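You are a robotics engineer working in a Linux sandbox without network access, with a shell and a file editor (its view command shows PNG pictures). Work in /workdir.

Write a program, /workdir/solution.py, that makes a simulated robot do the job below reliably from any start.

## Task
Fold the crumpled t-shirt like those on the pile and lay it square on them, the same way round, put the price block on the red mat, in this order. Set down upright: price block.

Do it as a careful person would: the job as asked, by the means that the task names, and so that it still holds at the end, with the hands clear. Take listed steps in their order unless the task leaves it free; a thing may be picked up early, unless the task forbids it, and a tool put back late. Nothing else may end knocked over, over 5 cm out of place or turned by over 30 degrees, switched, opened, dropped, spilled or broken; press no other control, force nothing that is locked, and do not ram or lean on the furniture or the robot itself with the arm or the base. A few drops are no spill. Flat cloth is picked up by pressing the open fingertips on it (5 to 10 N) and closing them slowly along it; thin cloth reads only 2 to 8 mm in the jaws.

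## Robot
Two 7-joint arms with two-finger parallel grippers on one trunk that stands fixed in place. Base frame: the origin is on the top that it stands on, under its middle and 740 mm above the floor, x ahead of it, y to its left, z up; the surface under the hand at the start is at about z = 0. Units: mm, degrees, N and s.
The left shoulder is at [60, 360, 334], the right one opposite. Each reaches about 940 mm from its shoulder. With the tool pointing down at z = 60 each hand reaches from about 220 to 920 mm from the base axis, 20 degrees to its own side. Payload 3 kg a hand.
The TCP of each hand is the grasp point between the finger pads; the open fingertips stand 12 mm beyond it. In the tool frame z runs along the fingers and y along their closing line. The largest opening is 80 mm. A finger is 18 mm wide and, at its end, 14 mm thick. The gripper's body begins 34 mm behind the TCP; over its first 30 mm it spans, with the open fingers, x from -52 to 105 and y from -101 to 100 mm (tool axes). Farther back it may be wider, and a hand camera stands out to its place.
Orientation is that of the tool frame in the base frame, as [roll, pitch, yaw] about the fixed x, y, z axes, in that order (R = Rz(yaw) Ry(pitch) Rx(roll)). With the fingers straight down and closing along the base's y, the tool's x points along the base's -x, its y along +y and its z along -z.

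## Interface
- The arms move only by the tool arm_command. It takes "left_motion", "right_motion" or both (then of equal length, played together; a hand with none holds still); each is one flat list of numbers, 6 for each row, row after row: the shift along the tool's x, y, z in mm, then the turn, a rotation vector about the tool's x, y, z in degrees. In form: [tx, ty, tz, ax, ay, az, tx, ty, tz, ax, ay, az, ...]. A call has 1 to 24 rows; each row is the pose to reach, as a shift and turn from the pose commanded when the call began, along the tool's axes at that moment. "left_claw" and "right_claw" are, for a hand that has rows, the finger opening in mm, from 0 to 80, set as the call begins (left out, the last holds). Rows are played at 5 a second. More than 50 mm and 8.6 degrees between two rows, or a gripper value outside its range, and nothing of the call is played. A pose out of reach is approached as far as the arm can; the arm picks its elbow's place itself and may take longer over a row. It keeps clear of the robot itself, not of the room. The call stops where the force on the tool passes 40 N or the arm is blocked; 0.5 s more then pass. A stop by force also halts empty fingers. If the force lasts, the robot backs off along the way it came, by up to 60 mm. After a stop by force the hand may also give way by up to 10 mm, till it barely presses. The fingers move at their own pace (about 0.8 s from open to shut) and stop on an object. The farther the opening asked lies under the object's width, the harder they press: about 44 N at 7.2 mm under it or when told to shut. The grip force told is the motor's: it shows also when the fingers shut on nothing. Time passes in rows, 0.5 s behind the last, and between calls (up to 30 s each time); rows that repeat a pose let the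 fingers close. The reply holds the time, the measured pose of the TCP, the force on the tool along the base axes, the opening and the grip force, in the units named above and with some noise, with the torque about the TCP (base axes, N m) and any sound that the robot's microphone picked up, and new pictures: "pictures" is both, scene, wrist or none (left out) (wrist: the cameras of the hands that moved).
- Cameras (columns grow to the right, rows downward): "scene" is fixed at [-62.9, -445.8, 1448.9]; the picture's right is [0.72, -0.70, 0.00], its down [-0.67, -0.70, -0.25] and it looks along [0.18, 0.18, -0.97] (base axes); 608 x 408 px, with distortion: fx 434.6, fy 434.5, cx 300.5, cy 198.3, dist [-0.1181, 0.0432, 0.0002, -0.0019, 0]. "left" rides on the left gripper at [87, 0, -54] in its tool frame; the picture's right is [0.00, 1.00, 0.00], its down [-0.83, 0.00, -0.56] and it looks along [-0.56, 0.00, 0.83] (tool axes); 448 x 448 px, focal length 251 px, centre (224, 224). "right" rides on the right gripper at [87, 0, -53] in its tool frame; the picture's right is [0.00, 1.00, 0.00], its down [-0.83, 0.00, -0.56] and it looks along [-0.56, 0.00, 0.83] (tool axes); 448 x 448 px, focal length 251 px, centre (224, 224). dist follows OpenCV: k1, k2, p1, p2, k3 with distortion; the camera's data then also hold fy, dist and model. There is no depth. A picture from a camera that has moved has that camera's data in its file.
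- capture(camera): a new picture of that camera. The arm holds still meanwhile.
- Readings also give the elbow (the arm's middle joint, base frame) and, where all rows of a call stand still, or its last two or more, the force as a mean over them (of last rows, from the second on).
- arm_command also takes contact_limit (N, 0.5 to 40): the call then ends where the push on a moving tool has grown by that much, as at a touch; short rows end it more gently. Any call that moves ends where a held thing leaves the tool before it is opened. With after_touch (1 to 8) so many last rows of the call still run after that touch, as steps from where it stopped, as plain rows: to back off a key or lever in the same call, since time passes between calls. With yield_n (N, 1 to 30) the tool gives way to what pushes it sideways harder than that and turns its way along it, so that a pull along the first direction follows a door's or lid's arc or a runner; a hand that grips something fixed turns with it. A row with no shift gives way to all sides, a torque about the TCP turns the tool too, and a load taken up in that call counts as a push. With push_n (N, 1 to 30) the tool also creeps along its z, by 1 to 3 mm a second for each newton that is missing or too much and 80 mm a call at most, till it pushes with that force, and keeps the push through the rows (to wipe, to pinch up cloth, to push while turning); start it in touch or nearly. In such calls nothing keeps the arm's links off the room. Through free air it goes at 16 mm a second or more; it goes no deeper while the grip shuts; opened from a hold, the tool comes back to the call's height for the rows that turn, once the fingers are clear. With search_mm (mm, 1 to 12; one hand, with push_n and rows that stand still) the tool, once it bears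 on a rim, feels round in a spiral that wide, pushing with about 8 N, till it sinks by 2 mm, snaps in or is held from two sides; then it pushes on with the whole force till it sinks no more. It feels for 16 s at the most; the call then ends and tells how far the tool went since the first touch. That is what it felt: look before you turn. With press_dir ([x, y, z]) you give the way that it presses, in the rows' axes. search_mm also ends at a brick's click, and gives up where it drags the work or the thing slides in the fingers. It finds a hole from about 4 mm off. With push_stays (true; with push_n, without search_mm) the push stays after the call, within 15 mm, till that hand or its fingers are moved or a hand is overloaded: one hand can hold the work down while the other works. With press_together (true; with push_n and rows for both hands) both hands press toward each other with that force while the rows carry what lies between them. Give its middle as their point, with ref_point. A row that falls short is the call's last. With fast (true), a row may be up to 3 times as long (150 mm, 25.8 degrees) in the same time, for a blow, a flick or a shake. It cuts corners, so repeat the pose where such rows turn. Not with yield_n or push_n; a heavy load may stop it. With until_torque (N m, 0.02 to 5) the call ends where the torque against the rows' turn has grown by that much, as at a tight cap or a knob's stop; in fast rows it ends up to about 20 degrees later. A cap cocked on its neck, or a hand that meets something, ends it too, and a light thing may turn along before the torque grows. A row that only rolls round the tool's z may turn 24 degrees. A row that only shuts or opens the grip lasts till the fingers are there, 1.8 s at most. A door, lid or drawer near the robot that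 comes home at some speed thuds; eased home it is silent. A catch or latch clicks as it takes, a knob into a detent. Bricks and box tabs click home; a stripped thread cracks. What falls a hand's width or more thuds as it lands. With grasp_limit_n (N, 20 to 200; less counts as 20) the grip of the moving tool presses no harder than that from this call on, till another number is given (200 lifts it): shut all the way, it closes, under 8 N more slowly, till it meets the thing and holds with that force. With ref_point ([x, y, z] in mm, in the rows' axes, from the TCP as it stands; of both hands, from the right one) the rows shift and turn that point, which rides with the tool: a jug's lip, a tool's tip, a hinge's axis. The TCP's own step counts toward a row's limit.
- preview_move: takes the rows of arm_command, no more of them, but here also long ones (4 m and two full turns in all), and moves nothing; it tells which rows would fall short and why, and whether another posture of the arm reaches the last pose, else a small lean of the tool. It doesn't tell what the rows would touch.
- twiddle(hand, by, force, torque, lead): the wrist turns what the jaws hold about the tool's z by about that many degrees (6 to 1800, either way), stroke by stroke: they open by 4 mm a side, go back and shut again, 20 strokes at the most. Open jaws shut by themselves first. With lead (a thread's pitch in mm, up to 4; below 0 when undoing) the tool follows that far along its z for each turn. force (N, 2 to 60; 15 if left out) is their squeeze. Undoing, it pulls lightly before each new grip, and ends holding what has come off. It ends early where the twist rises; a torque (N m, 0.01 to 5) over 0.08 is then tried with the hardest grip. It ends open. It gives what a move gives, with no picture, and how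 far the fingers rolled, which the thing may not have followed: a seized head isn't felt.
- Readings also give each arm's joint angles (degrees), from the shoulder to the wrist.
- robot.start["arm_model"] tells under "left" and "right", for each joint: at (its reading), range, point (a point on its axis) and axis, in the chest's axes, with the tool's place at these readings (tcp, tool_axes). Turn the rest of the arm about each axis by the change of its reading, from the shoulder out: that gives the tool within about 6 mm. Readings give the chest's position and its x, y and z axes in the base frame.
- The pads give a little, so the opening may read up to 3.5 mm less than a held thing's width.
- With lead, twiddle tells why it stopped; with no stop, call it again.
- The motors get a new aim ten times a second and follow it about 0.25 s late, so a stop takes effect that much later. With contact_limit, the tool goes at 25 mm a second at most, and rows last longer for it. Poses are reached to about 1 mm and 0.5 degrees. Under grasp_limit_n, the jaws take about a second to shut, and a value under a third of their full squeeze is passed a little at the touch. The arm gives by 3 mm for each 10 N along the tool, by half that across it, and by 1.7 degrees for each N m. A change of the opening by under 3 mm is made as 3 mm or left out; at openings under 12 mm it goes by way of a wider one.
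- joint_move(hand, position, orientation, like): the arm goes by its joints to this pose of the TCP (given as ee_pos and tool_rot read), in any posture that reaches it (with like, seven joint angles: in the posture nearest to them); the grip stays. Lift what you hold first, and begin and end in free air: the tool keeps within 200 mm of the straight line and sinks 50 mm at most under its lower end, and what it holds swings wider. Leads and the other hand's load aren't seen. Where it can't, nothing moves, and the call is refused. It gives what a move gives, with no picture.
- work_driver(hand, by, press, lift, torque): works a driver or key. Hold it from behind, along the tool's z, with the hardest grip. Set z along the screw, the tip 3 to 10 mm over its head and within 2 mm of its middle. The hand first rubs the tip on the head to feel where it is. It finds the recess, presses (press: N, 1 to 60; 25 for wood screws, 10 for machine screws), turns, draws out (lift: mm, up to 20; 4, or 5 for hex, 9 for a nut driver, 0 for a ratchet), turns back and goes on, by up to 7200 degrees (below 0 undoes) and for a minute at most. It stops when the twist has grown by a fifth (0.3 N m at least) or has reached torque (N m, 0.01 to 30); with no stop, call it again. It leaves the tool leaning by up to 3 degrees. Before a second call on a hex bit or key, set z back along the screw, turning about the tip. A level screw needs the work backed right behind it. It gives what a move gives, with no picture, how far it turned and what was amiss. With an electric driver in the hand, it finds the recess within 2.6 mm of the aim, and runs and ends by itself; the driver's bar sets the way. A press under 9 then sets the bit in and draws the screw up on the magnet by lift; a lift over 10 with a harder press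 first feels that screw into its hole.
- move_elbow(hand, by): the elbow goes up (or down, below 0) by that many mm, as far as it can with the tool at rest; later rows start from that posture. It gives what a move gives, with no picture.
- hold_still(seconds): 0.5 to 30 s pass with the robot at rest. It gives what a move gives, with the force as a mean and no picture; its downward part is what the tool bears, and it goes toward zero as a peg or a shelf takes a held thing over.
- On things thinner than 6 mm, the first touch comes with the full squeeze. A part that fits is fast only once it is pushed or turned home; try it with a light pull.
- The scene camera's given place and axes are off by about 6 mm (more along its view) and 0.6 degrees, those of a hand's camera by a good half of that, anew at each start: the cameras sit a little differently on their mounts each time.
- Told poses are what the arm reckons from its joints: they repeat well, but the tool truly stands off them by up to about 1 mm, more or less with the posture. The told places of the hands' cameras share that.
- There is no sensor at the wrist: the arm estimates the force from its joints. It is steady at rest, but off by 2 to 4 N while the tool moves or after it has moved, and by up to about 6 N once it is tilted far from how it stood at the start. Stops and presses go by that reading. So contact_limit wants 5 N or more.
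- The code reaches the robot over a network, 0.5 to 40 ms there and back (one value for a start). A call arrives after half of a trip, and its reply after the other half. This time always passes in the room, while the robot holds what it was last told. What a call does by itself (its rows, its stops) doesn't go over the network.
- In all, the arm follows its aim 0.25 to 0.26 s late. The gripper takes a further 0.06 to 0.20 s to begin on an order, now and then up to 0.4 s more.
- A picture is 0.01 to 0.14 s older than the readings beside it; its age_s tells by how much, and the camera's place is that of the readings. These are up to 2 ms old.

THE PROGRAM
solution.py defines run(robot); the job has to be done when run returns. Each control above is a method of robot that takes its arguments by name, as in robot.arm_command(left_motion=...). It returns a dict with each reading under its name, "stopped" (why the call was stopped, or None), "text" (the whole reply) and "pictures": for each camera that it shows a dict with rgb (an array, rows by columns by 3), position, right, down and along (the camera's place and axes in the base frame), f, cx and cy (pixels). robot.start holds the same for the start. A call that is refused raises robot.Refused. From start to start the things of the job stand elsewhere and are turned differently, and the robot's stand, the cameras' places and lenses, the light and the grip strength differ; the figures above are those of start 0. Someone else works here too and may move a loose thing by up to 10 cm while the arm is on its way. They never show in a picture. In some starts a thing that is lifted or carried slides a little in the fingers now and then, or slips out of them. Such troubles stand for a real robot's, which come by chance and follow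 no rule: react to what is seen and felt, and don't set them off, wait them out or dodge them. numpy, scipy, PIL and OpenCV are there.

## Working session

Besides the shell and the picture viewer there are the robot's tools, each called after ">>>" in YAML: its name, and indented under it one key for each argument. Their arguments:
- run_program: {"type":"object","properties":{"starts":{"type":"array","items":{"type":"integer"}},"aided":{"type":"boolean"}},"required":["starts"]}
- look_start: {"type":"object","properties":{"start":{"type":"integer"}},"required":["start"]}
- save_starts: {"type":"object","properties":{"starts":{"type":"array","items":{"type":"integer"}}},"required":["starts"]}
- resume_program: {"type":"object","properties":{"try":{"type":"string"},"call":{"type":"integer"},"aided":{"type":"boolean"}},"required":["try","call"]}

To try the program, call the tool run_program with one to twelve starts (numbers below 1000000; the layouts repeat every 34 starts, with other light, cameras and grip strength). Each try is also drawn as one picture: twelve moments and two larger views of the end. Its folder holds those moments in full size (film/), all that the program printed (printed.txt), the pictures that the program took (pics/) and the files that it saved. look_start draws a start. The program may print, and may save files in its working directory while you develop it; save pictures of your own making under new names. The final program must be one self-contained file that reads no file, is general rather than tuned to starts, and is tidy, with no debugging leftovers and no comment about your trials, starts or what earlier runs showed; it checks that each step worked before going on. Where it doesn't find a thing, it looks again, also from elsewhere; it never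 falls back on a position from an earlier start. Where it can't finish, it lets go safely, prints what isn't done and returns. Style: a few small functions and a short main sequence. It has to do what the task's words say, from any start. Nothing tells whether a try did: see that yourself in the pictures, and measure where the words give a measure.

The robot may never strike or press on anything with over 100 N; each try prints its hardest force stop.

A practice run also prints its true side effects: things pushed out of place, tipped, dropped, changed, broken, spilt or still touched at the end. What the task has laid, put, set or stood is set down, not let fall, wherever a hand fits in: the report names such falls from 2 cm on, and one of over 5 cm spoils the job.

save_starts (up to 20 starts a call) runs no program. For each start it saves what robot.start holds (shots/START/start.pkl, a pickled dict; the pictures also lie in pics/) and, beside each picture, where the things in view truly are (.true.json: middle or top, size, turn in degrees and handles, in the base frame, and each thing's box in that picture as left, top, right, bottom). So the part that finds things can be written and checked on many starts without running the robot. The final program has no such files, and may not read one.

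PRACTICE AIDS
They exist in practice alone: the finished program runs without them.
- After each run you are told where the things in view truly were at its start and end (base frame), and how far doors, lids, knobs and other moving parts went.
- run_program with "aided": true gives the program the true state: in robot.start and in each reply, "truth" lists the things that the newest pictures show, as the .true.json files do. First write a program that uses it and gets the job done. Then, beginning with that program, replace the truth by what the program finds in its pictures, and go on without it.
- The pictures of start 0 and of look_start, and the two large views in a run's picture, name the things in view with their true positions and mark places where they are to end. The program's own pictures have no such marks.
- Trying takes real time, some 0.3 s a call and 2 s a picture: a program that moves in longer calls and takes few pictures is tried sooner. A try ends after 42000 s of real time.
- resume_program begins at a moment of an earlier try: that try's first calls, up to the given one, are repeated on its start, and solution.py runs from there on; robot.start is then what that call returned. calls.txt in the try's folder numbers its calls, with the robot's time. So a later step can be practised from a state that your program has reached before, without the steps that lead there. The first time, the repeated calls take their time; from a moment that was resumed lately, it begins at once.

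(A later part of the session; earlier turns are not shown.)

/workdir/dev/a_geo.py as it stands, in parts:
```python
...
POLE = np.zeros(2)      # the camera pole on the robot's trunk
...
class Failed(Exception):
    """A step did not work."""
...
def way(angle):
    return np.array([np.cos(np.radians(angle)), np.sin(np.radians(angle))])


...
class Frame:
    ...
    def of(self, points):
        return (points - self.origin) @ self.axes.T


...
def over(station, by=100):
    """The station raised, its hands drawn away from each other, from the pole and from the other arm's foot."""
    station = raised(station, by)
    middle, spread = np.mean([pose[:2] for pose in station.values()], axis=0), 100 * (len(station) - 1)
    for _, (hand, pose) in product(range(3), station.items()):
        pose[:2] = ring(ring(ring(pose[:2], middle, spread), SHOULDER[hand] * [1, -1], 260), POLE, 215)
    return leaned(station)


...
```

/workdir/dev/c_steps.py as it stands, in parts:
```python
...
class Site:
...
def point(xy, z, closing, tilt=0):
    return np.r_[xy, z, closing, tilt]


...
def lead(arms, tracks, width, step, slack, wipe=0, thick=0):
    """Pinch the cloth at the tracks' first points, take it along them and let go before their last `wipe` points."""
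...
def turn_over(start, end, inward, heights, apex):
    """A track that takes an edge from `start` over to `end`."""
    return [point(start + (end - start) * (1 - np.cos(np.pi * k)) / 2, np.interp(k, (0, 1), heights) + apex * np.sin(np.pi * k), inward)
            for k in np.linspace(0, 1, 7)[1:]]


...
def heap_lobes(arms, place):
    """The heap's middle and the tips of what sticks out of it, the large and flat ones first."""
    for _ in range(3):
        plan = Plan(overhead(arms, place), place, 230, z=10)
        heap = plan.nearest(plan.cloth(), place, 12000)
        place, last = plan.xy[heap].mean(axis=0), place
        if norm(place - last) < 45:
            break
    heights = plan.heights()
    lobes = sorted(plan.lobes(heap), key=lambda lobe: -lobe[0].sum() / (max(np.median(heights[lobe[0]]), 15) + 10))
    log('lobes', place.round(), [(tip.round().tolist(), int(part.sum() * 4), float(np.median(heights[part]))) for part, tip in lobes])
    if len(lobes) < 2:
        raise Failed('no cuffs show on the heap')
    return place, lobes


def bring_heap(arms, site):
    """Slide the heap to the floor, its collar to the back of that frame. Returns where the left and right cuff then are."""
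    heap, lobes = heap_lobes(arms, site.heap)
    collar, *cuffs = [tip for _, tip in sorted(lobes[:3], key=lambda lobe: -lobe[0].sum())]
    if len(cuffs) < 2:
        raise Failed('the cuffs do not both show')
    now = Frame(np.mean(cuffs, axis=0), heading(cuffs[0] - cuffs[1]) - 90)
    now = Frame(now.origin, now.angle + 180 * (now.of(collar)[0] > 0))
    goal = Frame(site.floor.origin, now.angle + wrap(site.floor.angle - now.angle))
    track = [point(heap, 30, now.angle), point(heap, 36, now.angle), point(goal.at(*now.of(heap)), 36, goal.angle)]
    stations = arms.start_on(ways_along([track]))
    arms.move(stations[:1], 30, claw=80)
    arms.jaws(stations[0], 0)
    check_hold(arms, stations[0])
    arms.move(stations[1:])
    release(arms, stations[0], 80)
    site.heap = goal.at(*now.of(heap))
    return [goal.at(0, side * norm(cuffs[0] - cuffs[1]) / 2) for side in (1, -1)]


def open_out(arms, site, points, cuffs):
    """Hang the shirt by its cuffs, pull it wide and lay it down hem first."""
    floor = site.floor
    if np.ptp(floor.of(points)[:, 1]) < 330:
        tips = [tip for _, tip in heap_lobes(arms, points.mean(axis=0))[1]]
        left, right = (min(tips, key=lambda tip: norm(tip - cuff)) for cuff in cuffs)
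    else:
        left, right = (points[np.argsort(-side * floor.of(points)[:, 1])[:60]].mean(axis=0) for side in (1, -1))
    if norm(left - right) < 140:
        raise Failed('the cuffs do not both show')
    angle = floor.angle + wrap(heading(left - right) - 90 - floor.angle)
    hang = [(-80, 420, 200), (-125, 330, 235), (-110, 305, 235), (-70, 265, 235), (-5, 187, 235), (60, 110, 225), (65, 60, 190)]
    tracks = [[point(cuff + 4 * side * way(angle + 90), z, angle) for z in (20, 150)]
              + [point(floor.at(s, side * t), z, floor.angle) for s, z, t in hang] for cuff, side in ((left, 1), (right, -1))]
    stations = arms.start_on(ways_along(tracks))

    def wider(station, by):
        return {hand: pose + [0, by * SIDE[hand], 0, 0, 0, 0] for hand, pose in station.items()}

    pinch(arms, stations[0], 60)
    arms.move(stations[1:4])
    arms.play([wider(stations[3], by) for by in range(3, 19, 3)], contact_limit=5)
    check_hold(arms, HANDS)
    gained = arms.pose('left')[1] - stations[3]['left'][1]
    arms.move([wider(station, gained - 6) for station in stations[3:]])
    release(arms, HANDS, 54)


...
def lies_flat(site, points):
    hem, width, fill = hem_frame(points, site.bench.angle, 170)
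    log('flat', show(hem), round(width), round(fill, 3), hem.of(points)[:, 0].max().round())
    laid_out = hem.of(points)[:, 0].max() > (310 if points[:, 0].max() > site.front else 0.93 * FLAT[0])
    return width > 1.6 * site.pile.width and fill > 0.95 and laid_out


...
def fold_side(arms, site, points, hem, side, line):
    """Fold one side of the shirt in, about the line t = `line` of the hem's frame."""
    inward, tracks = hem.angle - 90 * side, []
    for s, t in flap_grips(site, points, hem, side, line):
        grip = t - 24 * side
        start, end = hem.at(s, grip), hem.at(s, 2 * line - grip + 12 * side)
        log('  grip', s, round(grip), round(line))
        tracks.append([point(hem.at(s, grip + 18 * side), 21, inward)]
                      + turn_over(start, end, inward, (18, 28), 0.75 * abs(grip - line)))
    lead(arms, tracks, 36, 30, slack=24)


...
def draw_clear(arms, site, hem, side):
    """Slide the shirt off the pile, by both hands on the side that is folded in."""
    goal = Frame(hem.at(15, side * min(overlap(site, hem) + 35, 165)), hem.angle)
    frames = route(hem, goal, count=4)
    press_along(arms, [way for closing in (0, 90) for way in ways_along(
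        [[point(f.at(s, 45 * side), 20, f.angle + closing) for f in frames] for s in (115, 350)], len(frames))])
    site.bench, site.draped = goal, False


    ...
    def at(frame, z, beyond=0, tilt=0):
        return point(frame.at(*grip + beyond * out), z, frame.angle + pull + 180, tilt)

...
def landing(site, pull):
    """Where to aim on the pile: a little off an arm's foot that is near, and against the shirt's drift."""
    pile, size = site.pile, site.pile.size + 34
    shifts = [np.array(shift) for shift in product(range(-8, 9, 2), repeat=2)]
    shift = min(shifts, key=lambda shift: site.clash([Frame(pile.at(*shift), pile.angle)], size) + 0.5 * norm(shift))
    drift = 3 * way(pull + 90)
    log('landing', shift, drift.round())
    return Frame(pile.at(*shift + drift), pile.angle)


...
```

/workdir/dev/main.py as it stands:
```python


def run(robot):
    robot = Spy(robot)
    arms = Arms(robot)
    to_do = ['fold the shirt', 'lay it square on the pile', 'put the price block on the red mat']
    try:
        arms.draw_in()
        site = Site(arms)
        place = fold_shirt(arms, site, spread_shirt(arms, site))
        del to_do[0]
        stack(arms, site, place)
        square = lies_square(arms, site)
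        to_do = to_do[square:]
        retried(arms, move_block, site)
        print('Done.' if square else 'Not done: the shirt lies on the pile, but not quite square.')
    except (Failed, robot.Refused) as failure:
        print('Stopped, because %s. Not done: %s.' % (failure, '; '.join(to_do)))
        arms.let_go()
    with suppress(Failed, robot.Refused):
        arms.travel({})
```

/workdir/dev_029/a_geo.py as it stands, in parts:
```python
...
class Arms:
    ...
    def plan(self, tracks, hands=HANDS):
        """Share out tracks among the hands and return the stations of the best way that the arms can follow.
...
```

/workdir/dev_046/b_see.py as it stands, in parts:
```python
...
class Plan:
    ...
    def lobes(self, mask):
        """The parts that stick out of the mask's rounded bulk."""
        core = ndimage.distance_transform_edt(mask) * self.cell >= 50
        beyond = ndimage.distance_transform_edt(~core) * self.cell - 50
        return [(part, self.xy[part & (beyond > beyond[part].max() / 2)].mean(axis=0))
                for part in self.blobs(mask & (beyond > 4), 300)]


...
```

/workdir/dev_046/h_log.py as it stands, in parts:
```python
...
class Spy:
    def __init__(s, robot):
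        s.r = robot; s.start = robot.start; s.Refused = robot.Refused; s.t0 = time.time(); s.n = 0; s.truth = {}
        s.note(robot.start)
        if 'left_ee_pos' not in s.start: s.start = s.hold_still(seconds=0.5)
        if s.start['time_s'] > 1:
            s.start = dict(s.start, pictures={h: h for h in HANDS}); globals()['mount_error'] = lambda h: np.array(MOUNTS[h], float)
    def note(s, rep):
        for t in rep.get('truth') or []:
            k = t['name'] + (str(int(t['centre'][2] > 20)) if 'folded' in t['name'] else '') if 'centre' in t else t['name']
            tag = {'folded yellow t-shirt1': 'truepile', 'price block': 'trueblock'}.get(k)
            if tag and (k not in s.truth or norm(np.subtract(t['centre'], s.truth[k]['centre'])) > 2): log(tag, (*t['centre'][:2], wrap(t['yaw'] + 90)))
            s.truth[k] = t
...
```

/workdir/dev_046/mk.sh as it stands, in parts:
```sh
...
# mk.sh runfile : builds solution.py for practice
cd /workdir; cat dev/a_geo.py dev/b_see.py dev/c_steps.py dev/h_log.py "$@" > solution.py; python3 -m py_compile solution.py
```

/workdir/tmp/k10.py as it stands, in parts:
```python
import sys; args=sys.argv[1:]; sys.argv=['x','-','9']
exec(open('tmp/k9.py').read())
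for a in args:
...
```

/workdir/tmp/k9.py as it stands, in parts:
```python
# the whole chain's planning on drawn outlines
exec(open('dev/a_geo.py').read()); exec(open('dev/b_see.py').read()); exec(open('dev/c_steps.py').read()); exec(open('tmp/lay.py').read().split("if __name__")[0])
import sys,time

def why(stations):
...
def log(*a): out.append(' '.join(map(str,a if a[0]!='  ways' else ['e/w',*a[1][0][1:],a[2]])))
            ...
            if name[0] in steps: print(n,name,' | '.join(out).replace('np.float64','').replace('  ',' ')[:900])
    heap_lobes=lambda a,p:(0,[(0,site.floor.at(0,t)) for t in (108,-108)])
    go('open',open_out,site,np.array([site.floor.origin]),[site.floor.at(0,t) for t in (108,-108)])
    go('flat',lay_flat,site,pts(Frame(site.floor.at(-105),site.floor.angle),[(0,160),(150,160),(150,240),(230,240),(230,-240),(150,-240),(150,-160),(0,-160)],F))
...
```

View /workdir/tmp/v.jpg

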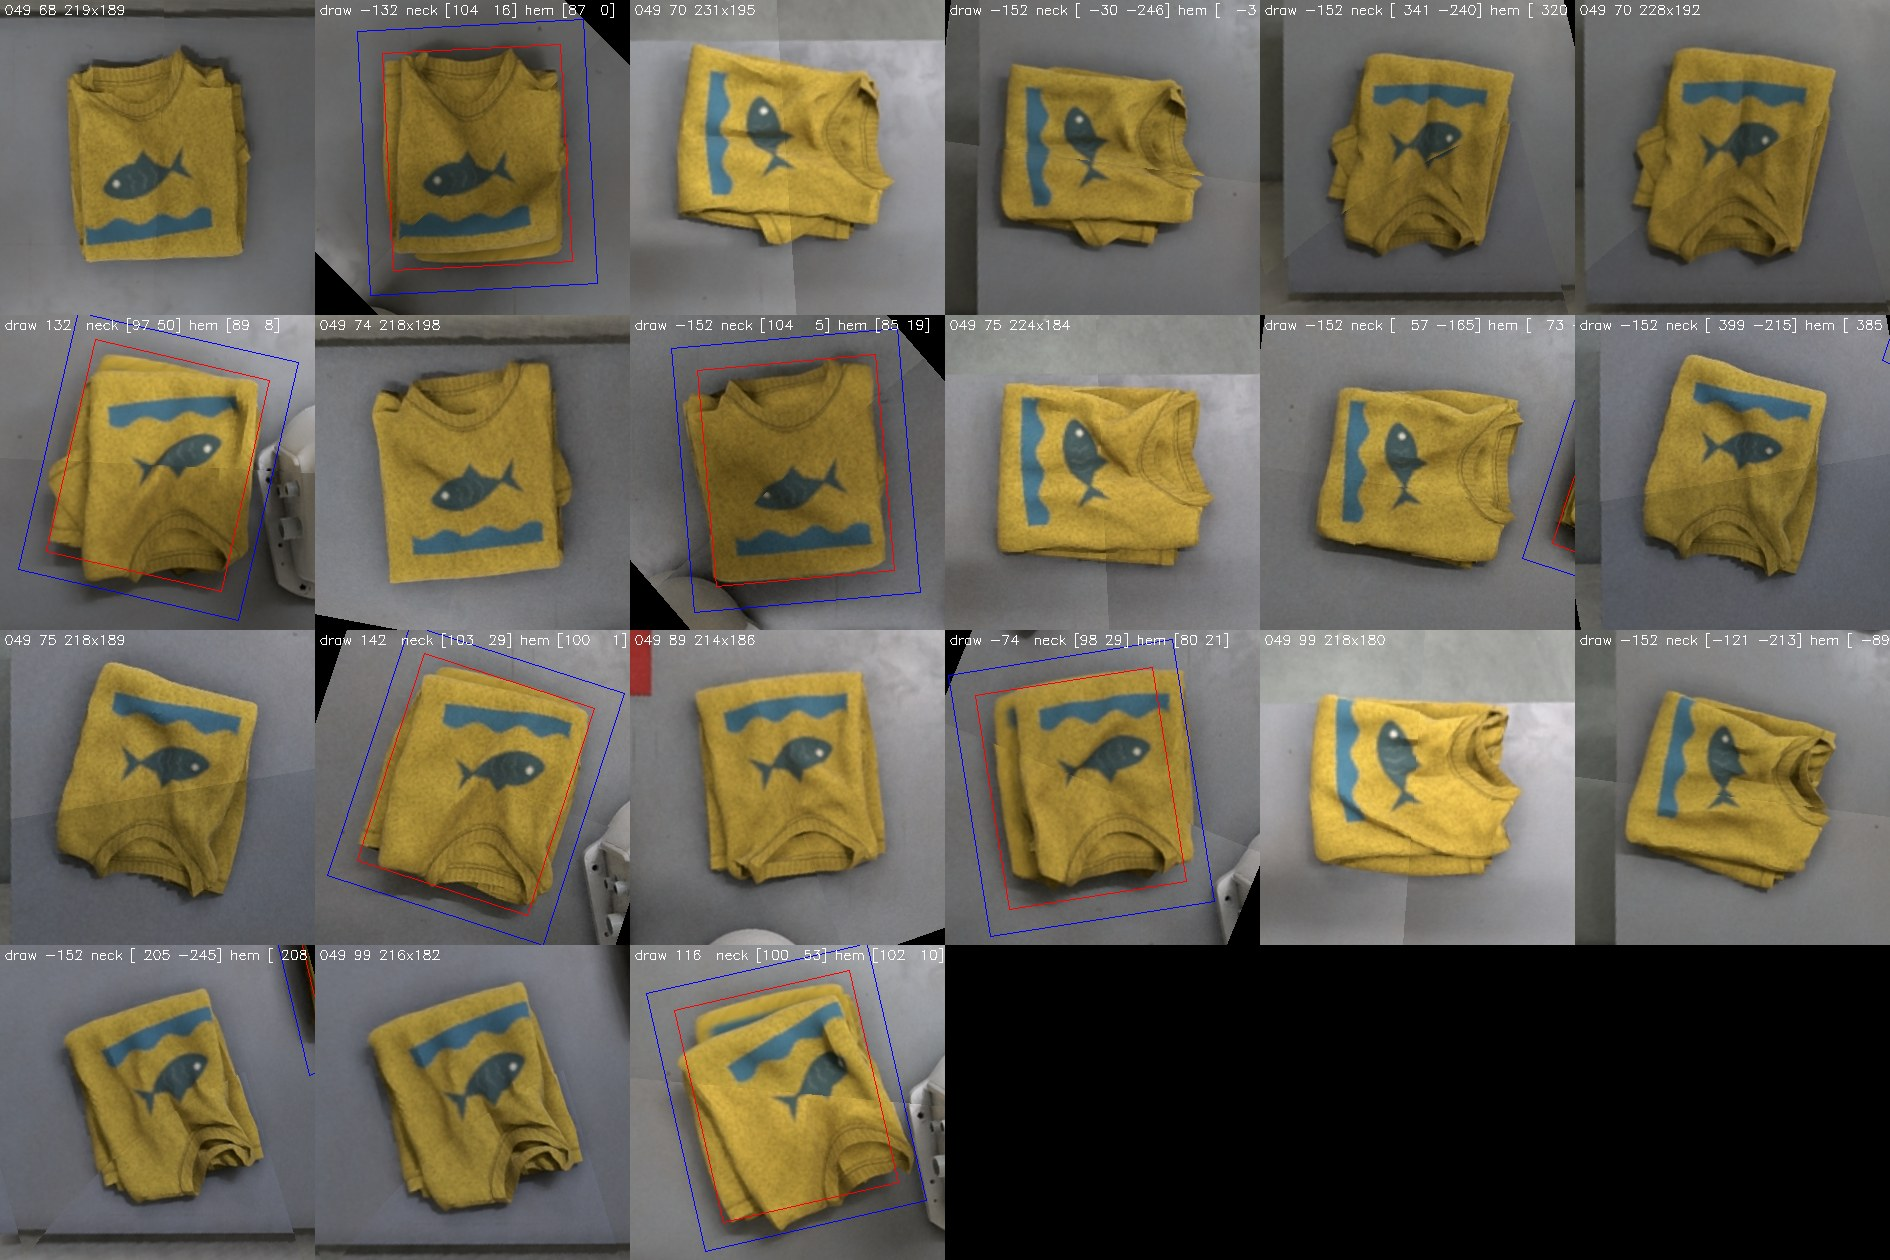

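```bash
cd /workdir && cat tmp/flat.py | head -30; python3 tmp/hf.py 049 | cut -c1-200; grep -h -E '^(place|strip|flat|  grip)' runs/049_start{70,75,99,89}/log.txt
```

```text
# flat.py TAG K run... : the look before each log line that starts with TAG (regex)
exec(open('tmp/t1.py').read().split("if __name__")[0])
import re
ims=[]; K=float(sys.argv[2]); most=int(sys.argv[3])
for d in [d for r in sys.argv[4:] for d in sorted(glob.glob(f'runs/{r}*'))]:
    fs=sorted(f for f in glob.glob(d+'/pics/*.png') if '/000_' not in f); L=open(d+'/log.txt').read().split('\n')
    k=len(fs)-sum(bool(re.match(r'\d+ shot',l)) for l in L); done=set()
    for l in L:
        if re.match(r'\d+ shot',l): k+=1
        elif re.match(sys.argv[1],l) and k not in done and len(done)<most:
            done.add(k); a,b=fs[k-2:k]; P=[load(a),load(b)]; two=a[-8:]!=b[-8:]
            c=np.mean([p['position'][:2] for p in P],0)
            if not two: c=c+35*way(heading(P[0]['down']))
            half=290 if two else 175
            pl=Plan(P,c,half,cell=half/150/K,z=4 if two else 30); im=show(pl)
            for x in range(-300,800,100):
                for y in range(-900,1100,100): cv2.circle(im,px(pl,(x,y)),1,(0,0,255),-1)
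            cv2.putText(im,'%s %s %s'%(d[5:8],d[14:],l.strip()[:5]),(4,14),0,.45,(255,255,255),1); ims.append(im)
sheet(ims,1920)
049_start68 [(20, 90, -92), (50, 91, -92), (120, 90, -91), (210, 88, -83), (300, 84, -83), (370, 87, -80)] true hem t [-28.  36.] neck [431. -17.] -> hem [-27.  37.] neck [  1. -23.] 4 220x187
049_start70 [(20, 91, -88), (50, 91, -90), (120, 89, -92), (210, 92, -93), (300, 90, -83), (370, 89, -81)] true hem t [-29.  33.] neck [428.  -4.] -> hem [-25.  22.] neck [ -5. -24.] 2 228x194
049_start74 [(20, 93, -94), (50, 93, -96), (120, 92, -93), (210, 93, -90), (300, 93, -88), (370, 98, -91)] true hem t [-48.  43.] neck [429.  11.] -> hem [-41.  39.] neck [-13.  -1.] 4 219x198
049_start75 [(20, 92, -92), (50, 92, -92), (120, 90, -91), (210, 91, -88), (300, 88, -80), (370, 86, -79)] true hem t [-42.  36.] neck [434. -15.] -> hem [-41.  28.] neck [  4. -29.] 9 225x184
049_start89 [(20, 92, -92), (50, 92, -92), (120, 90, -91), (210, 90, -87), (300, 88, -81), (370, 88, -78)] true hem t [-27.  40.] neck [429.  -1.] -> hem [-26.  36.] neck [ 34. -10.] 0 201x179
049_start99 [(20, 88, -93), (50, 91, -90), (120, 90, -89), (210, 91, -85), (300, 87, -79), (370, 86, -77)] true hem t [-48.  43.] neck [424. -23.] -> hem [-32.  37.] neck [ 23. -33.] 7 216x183
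flat [78. -0.] 1.5 324 0.982 424.0
  grip 42 138 86
  grip 314 175 86
  grip 42 -96 -54
  grip 326 -149 -54
place [282.   5.] 3.0 194 [282.   5.] 75.0 31
strip [ 227. -203.] 75.0 187 0.953 445.0 428 38 76
strip [ 227. -203.] 75.0 187 0.953 445.0 427 38 -68
flat [71.  0.] 2.0 325 0.981 430.0
  grip 42 139 85
  grip 326 162 85
  grip 42 -98 -52
  grip 326 -147 -52
place [277.   3.] 2.5 190 [277.   3.] 74.5 30
strip [ 220. -203.] 74.5 186 0.949 451.0 431 38 75
strip [ 220. -203.] 74.5 186 0.949 451.0 437 38 -69
flat [72.  0.] 1.0 320 0.985 432.0
  grip 42 134 86
  grip 326 163 86
  grip 42 -99 -48
  grip 326 -156 -48
place [275.  18.] 4.0 207 [275.  18.] 82.0 32
strip [ 244. -188.] 80.5 185 0.957 441.0 416 38 74
strip [ 244. -188.] 80.5 185 0.957 441.0 426 38 -70
flat [94.  3.] 0.5 328 0.993 444.0
  grip 42 139 86
  grip 326 167 86
  grip 42 -103 -49
  grip 320 -149 -49
place [301.  11.] 2.0 150 [301.  11.] 74.0 30
strip [ 244. -194.] 74.5 186 0.966 448.0 432 38 77
strip [ 244. -194.] 74.5 186 0.966 448.0 434 38 -67
```

```bash
cd /workdir && python3 tmp/flat.py '^flat|^  grip 42 -|^place|^strip' 1.6 4 049_start75 049_start99 049_start68
```

```text
(no output)
```

View /workdir/tmp/v.jpg

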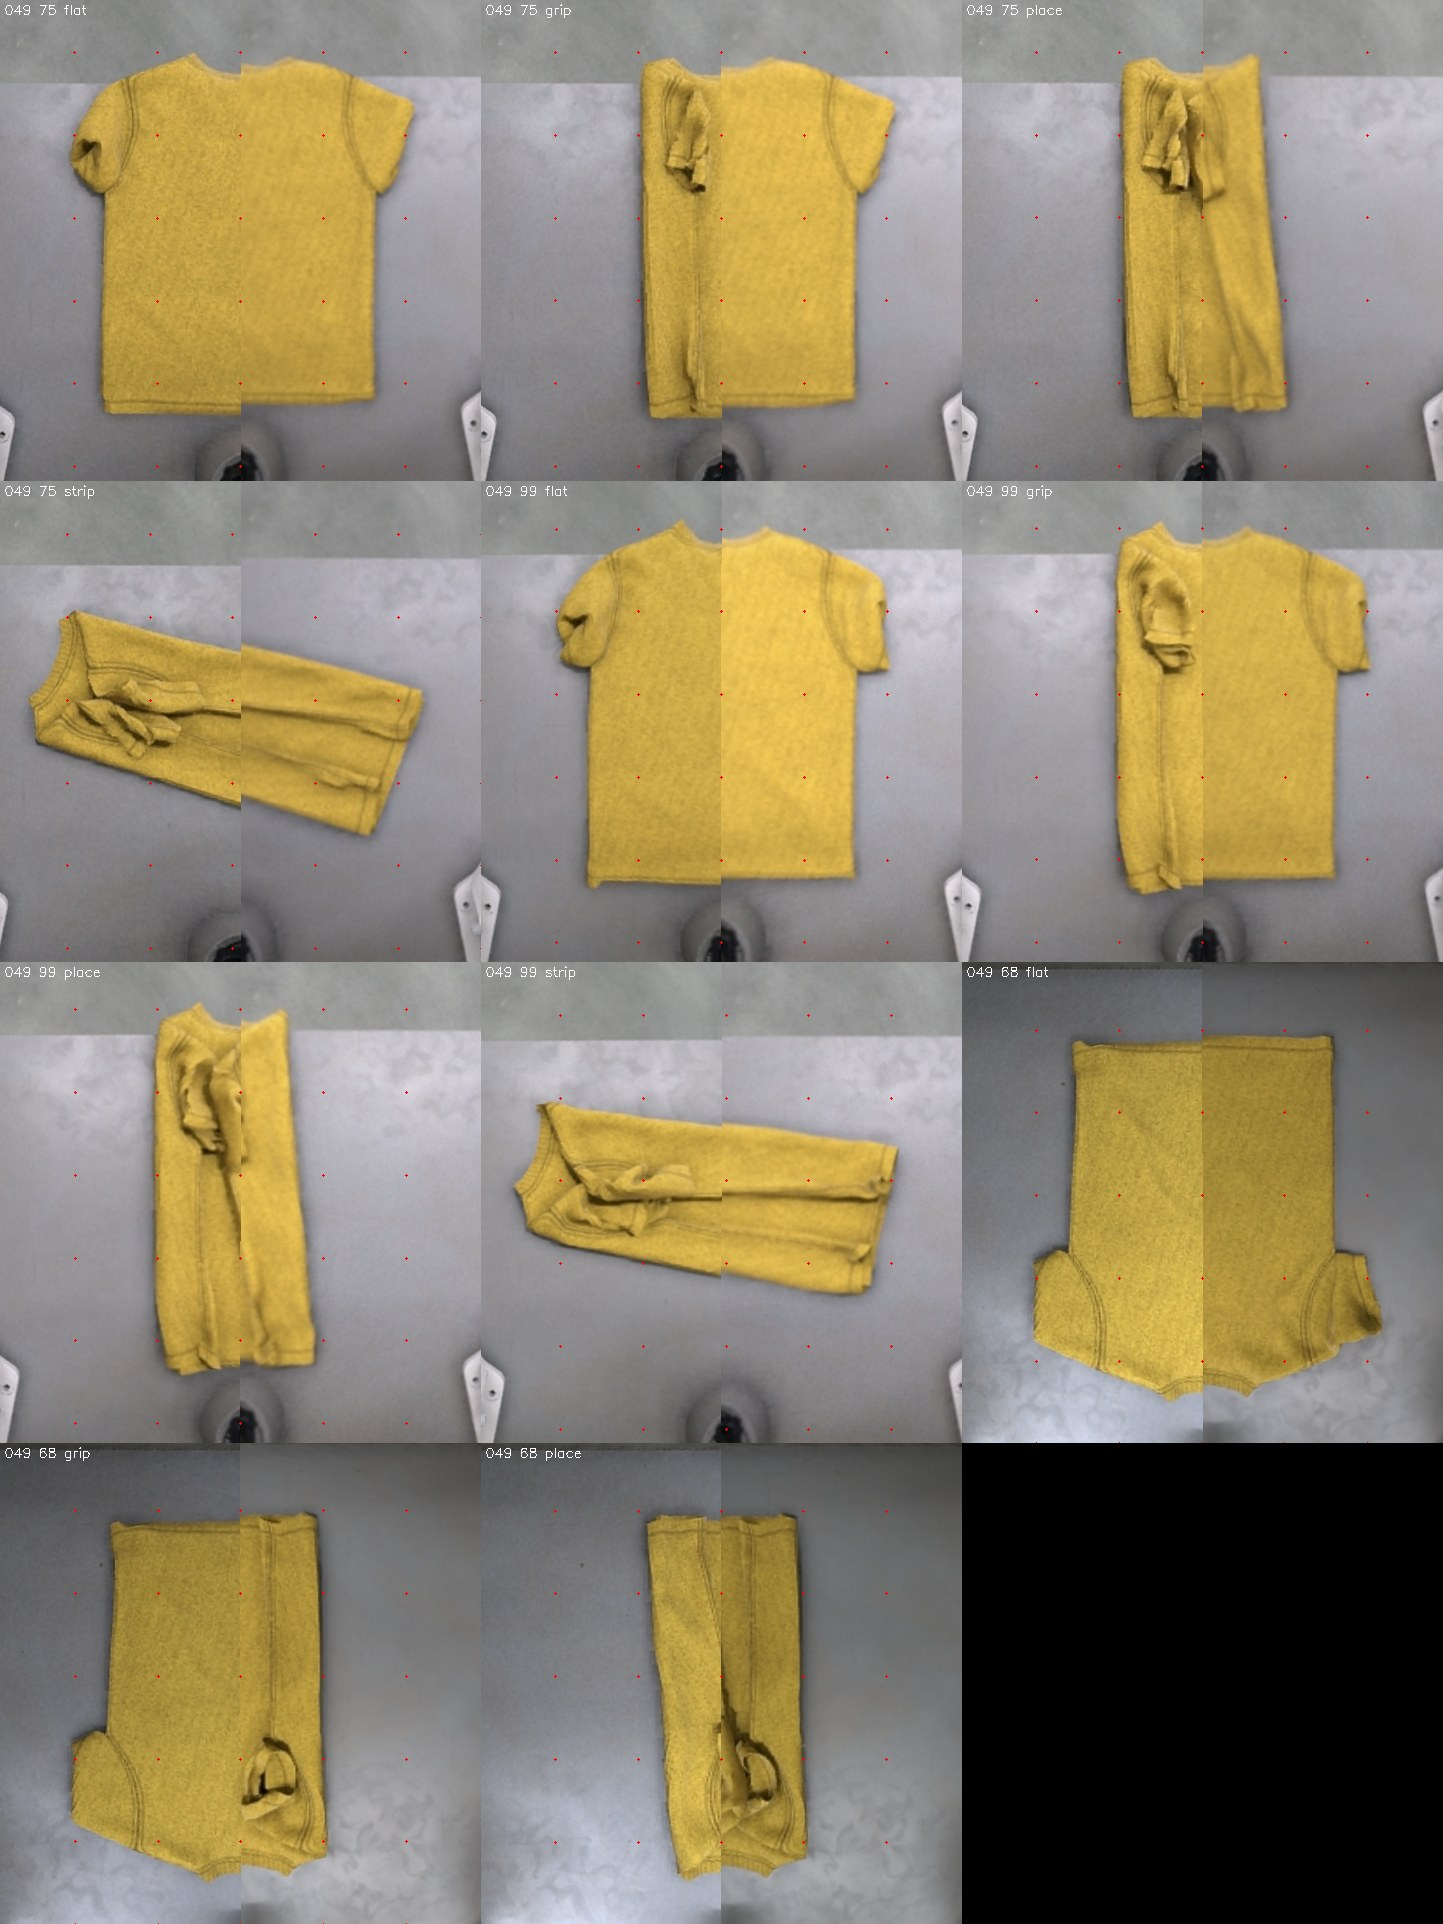

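```bash
cd /workdir && grep -h -B4 -A3 'STOP' runs/049_start93/log.txt | cut -c1-230; grep -h '^landing' runs/049_start74/log.txt; grep -h '^lobes' runs/049_start{78,77,93}/log.txt | sed 's/\.0//g' | cut -c1-170; python3 tmp/flat.py '^lobes' 1 2 049_start78 049_start77; python3 -c "
from PIL import Image
import glob
a=Image.open('tmp/v.jpg'); fs=sorted(glob.glob('runs/049_start95/film/*')); print(len(fs),a.size)
W=Image.new('RGB',(1600,300+300))
W.paste(a,(0,0))
for i,f in enumerate(fs[6:10]): W.paste(Image.open(f).resize((400,300)),(400*i,300))
W.save('tmp/v.jpg')"; grep -E ' arm ' runs/049_start95/log.txt | tail -9 | cut -c1-130
```

```text
101 joi 0 l t=193.4 real=1039  l(203 -70 120) F0 o79.9 j7,-1,147,-10 r(330 -640 480) F-1 o79.9 j-37,0,135,-11
102 joi 0 r t=196.2 real=1045  l(203 -70 120) F0 o79.9 j7,-1,147,-10 r(435 -71 120) F0 o79.9 j11,4,139,5
104 arm 4  t=197.6 real=1051  l(201 -70 20) F0 o79.9 j24,-4,144,-15 r(435 -71 20) F-1 o79.9 j26,4,137,3
105 arm 8 push_n t=199.7 real=1078  l(200 -70 15) F18 o79.9 j25,-3,144,-14 r(436 -70 14) F11 o79.9 j27,4,137,3
106 arm 6 push_n t=200.5 real=1087 STOP row 2 (left hand): force passed its limit at 52 N (the readings are fr l(200 -70 15) F3 o79.9 j25,-3,143,-14 r(436 -70 15) F1 o79.9 j27,5,137,3
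107 arm 1  t=201.2 real=1097  l(200 -70 15) F2 o79.9 j25,-3,143,-15 r(436 -70 15) F2 o79.9 j27,5,137,3
108 arm 3  t=202.3 real=1110  l(203 -71 116) F-2 o79.9 j8,0,147,-11 r(435 -71 115) F-2 o79.9 j12,8,139,4
109 joi 0 r t=205.8 real=1115  l(203 -71 115) F-2 o79.9 j8,0,147,-11 r(330 -640 480) F-1 o79.9 j-37,0,135,-11
landing [ 8 -8] [ 1. -3.]
lobes [ 284. -308.] [([183, -263], 1848, 24), ([295, -205], 732, 19.5), ([346, -401], 560, 9), ([376, -315], 384, 28.5), ([356, -245], 336, 49.5)]
lobes [ 352. -185.] [([275, -88], 1676, 18), ([401, -80], 544, 24)]
lobes [ 352. -185.] [([275, -88], 1588, 18), ([401, -80], 456, 25.5)]
lobes [ 352. -185.] [([276, -90], 2764, 22.5), ([401, -79], 476, 22.5)]
lobes [ 353. -185.] [([278, -91], 2844, 21), ([402, -80], 468, 25.5)]
lobes [ 289. -386.] [([193, -328], 1808, 21), ([314, -285], 724, 19.5), ([337, -487], 544, 12), ([379, -403], 392, 31.5), ([367, -331], 432, 51)]
lobes [ 358. -239.] [([279, -152], 2328, 21), ([393, -134], 328, 15), ([344, -371], 300, 10.5)]
lobes [ 299. -269.] [([191, -243], 1920, 24), ([293, -165], 664, 19.5), ([375, -350], 548, 12), ([391, -257], 312, 24), ([358, -193], 360, 54)]
lobes [ 350. -168.] [([267, -88], 2852, 24), ([391, -64], 616, 15), ([340, -299], 328, 9), ([432, -126], 372, 25.5)]
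12 (1200, 300)
26 arm 5  t=41.9 real=244  l(294 6 140) F-2 o80.2 j1,8,149,-4 r(330 -640 480) F2 o80.2 j-37,0,134,-11
34 arm 9  t=54.6 real=288  l(325 110 15) F0 o60.0 j19,-7,156,-16 r(312 -109 16) F4 o60.0 j18,-1,156,-23
35 arm 3  t=56.3 real=318  l(326 110 15) F-1 o2.7 j19,-6,156,-16 r(311 -110 15) F6 o3.4 j18,-2,156,-24
36 arm 14  t=59.6 real=376  l(205 235 329) F0 o2.7 j-55,1,162,-8 r(206 -236 328) F2 o2.3 j-56,6,162,-5
37 arm 6 contact_limit t=61.3 real=398  l(206 252 330) F1 o2.7 j-58,0,163,-10 r(207 -252 331) F0 o2.3 j-58,5,163,-7
38 arm 12  t=64.3 real=444  l(396 202 60) F0 o2.7 j10,-14,157,-14 r(396 -202 60) F2 o2.3 j10,-6,156,-20
39 arm 5  t=66.4 real=480  l(396 202 84) F-1 o59.3 j5,-14,157,-15 r(395 -202 86) F1 o58.1 j4,-5,158,-18
40 arm 5  t=67.9 real=507  l(396 202 166) F-1 o80.2 j-10,-13,157,-15 r(397 -202 165) F1 o80.2 j-10,-4,157,-13
45 arm 1  t=72.6 real=519  l(258 150 400) F0 o80.2 j-46,1,147,-3 r(258 -150 400) F1 o80.2 j-46,2,147,-3
```

View /workdir/tmp/v.jpg

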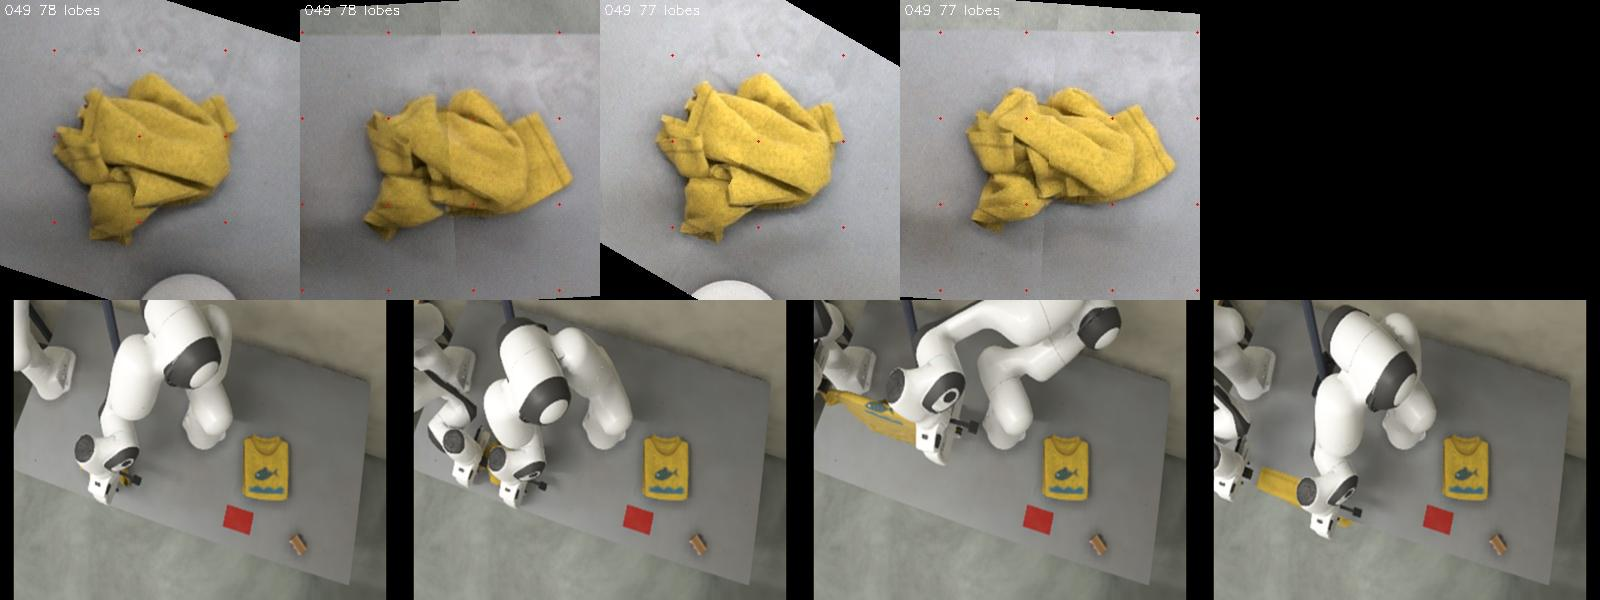

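```bash
cd /workdir && cp -r dev dev_049 && cat > tmp/sub.py <<'EOF'
def sub(path, old, new):
    s=open(path).read(); assert s.count(old)==1, (path, old[:60], s.count(old)); open(path,'w').write(s.replace(old,new))
A,B,C,M,H='dev/a_geo.py','dev/b_see.py','dev/c_steps.py','dev/main.py','dev/h_log.py'
EOF
python3 - <<'EOF'
exec(open('tmp/sub.py').read())
sub(A,"SHOULDER[hand] * [1, -1], 260), POLE, 215)","SHOULDER[hand] * [1, -1], 300), POLE, 215)")
sub(C,'''    """The heap's middle and the tips of what sticks out of it, the large and flat ones first."""''','''    """The points that the heap covers and the tips of what sticks out of it, the large and flat ones first."""''')
sub(C,"""    if len(lobes) < 2:
        raise Failed('no cuffs show on the heap')
    return place, lobes
""","""    return plan.xy[heap], lobes
""")
sub(C,"""    heap, lobes = heap_lobes(arms, site.heap)
    collar, *cuffs = [tip for _, tip in sorted(lobes[:3], key=lambda lobe: -lobe[0].sum())]
    if len(cuffs) < 2:
        raise Failed('the cuffs do not both show')
""","""    points, lobes = heap_lobes(arms, site.heap)
    if len(lobes) < 3:
        raise Failed('the collar and the cuffs do not all show')
    heap = points.mean(axis=0)
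    collar, *cuffs = [tip for _, tip in sorted(lobes[:3], key=lambda lobe: -lobe[0].sum())]
""")
sub(C,"""    site.heap = goal.at(*now.of(heap))
    return [goal.at(0, side * norm(cuffs[0] - cuffs[1]) / 2) for side in (1, -1)]
""","""    site.heap = goal.at(*now.of(heap))
    return [goal.at(0, side * norm(cuffs[0] - cuffs[1]) / 2) - site.heap for side in (1, -1)]


def outermost(points, direction):
    \"\"\"A place on the cloth near its farthest reach in this direction.\"\"\"
    return points[np.argsort(-points @ direction)[:150]].mean(axis=0)
""")
sub(C,"Returns where the left and right cuff then are.","Returns the ways from its middle to the left and right cuff.")
sub(C,"""        tips = [tip for _, tip in heap_lobes(arms, points.mean(axis=0))[1]]
        left, right = (min(tips, key=lambda tip: norm(tip - cuff)) for cuff in cuffs)
    else:
        left, right = (points[np.argsort(-side * floor.of(points)[:, 1])[:60]].mean(axis=0) for side in (1, -1))
""","""        points, lobes = heap_lobes(arms, points.mean(axis=0))
        middle = points.mean(axis=0)
        left, right = (min([tip for _, tip in lobes if norm(tip - middle - cuff) < 60] or [outermost(points, cuff)],
                           key=lambda tip: norm(tip - middle - cuff)) for cuff in cuffs)
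        log('cuffs', (left - middle - cuffs[0]).round(), (right - middle - cuffs[1]).round())
    else:
        left, right = (outermost(points, side * floor.axes[1]) for side in (1, -1))
""")
sub(C,"[point(floor.at(s, side * t), z, floor.angle) for s, z, t in hang] for cuff, side in ((left, 1), (right, -1))]",
 "[point(np.minimum(floor.at(s, side * t), (site.front - 60, np.inf)), z, floor.angle) for s, z, t in hang]\n              for cuff, side in ((left, 1), (right, -1))]")
sub(C,"and fill > 0.95 and laid_out","and fill > (0.91 if site.draped else 0.95) and laid_out")
sub(C,"point(f.at(s, 45 * side), 20","point(f.at(s, 22 * side), 20")
sub(C,"""        start, end = hem.at(s, grip), hem.at(s, 2 * line - grip + 12 * side)
        log('  grip', s, round(grip), round(line))
        tracks.append([point(hem.at(s, grip + 18 * side), 21, inward)]
                      + turn_over(start, end, inward, (18, 28), 0.75 * abs(grip - line)))
    lead(arms, tracks, 36, 30, slack=24)
""","""        start, end = hem.at(s, grip), hem.at(s, line - side * min(abs(grip - line) - 12, 40))
        log('  grip', s, round(grip), round(line), VARIANT)
        tracks.append([point(hem.at(s, grip + 18 * side), 21, inward)] + turn_over(start, end, inward, (18, 28), 0.4 * norm(end - start))
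                      + [point(end + 28 * way(inward), 31, inward)] * VARIANT[0])
    lead(arms, tracks, 36, 30, slack=24, wipe=VARIANT[0])
""")
sub(C,"""    pile, size = site.pile, site.pile.size + 34
    shifts = [np.array(shift) for shift in product(range(-8, 9, 2), repeat=2)]
""","""    pile, size = site.pile, site.pile.size + 30
    shifts = [np.array(shift) for shift in product(range(-14, 15, 2), repeat=2)]
""")
sub(H,"        s.note(robot.start)\n","        s.note(robot.start); globals()['VARIANT'] = [int(b) for b in format(int(robot.start['pictures']['left']['rgb'].sum()) % 4, '02b')] if robot.start.get('pictures') and 'left' in robot.start['pictures'] else [0, 0]\n")
s=open('tmp/k9.py').read().replace("import sys,time","import sys,time\nVARIANT=[1,1]").replace("heap_lobes=lambda a,p:(0,[","heap_lobes=lambda a,p:(np.array([site.floor.origin]),[").replace("np.array([site.floor.origin]),[site.floor.at(0,t) for t in (108,-108)])","np.array([site.floor.origin]),[site.floor.at(0,t)-site.floor.origin for t in (108,-108)])")
open('tmp/k9.py','w').write(s)
EOF
python3 tmp/k9.py ofst 27 20 6 2>&1 | sed -E 's/grip [^|]*\| *//g; s/ gap [0-9]{3,}//g; s/stage[^|]*\|//g' | cut -c1-260; python3 tmp/k9.py t 0 1 3 4 8 13 14 15 16 18 19 22 29 30 2 20 31| grep -o -E '^[0-9]+ |landing [^|]*' | tr '\n' ' '; sh dev/mk.sh dev/main.py
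```

```text
27 open cuffs [0. 0.] [0. 0.] | e/w 56 11 | j2 -55
27 flat e/w 103 35 row 48/52 [('r:j4', 22), ('l:j4', 21), ('arms.h2', 14)] [[89, 155, 52, -90, -1, 24], [89, -155, 52, 90, -10, -22]] | j2 -29
27 side1  e/w 58 9 | j2 3
27 side2  e/w 58 6 | j2 3
27 tow   cross 28 [315, 290] 262 [120, 910] 258 [220. 550.] -152 | e/w 16 5 | j2 -4 | e/w 8 0 | j2 -2 | draw -152 [-79. -61.] 54 | e/w 49 8 | j2 -8 gap 54 | e/w 58 34 row 17/22 [('l:behind.h+', 33), ('l:j1', 0), ('l:j3', 0)] [[-185, 903, 32, 101, -2, 11]] | j2
20 open cuffs [0. 0.] [0. 0.] | e/w 65 15 | j2 -55
20 flat e/w 102 35 row 50/54 [('r:j4', 22), ('l:j4', 21), ('arms.h2', 14)] [[89, 155, 52, -90, -1, 24], [89, -155, 52, 90, -10, -22]] | j2 -35
20 side1  e/w 77 17 | j2 4
20 side2  e/w 76 15 | j2 3
20 tow   cross 169 [270, 213] 253 [120, 883] 256 [220. 473.] -152 | e/w 15 4 | j2 -4 | e/w 7 0 | j2 -2 | draw -152 [-79. -61.] 54 | e/w 64 15 | j2 -9 gap 59 | e/w 178 141 row 21/28 [('l:behind.h+', 107), ('l:behind.h2', 48), ('l:behind.h1', 45)] [[-261, 826, 3
6 open cuffs [0. 0.] [0. 0.] | e/w 57 17 | j2 -28
6 flat e/w 37 6 | j2 -53
6 side1  e/w 28 1 | j2 3
6 side2  e/w 28 1 | j2 3
6 tow   e/w 11 0 | j2 10 | e/w 11 0 | j2 11 | landing [ 14 -14] [ 2. -3.] | draw -148 [-65. -61.] 66 | e/w 29 6 | j2 -19 gap 5
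0  landing [0 0] [ 2. -2.]  1  landing [0 0] [ 1. -3.]  3  landing [0 0] [ 3. -1.]  4  landing [0 0] [ 1. -3.]  8  landing [0 0] [ 1. -3.]  13  landing [0 0] [ 2. -3.]  14  landing [0 0] [ 3. -1.]  15  landing [0 0] [ 2. -2.]  16  landing [0 0] [ 2. -2.]  18  landing [0 0] [ 1. -3.]  19  landing [2 0] [ 3. -1.]  22  landing [0 0] [ 3. -1.]  29  landing [0 0] [ 1. -3.]  30  landing [0 0] [ 2. -2.]  2  landing [ 0 -4] [-2. -2.]  20  landing [ 6 -12] [-1. -3.]  31  landing [0 0] [-3. -1.]  
```

```bash
cd /workdir && grep -n -E '^folded|^square' runs/049_start74/log.txt | tail -3; python3 - <<'EOF'
import re,glob
from PIL import Image
d='runs/049_start74'
L=open(d+'/log.txt').read().split('\n'); fs=sorted(f for f in glob.glob(d+'/pics/*.png') if '/000_' not in f); k=len(fs)-sum(bool(re.match(r'\d+ shot',l)) for l in L)
for l in L:
    if re.match(r'\d+ shot',l): k+=1
    if l.startswith('square'): break
W=Image.new('RGB',(1344,450))
for i,f in enumerate(fs[k-2:k]): W.paste(Image.open(f).crop((0,0,448,300)).resize((672,450)),(672*i,0))
W.save('tmp/v.jpg')
EOF
```

```text
140:folded [ 536. -300.] 6.2 218x198 top 26
155:folded [ 243. -485.] 8.7 219x195 top 64
156:square [-105.  -87.] [101.  98.]
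```

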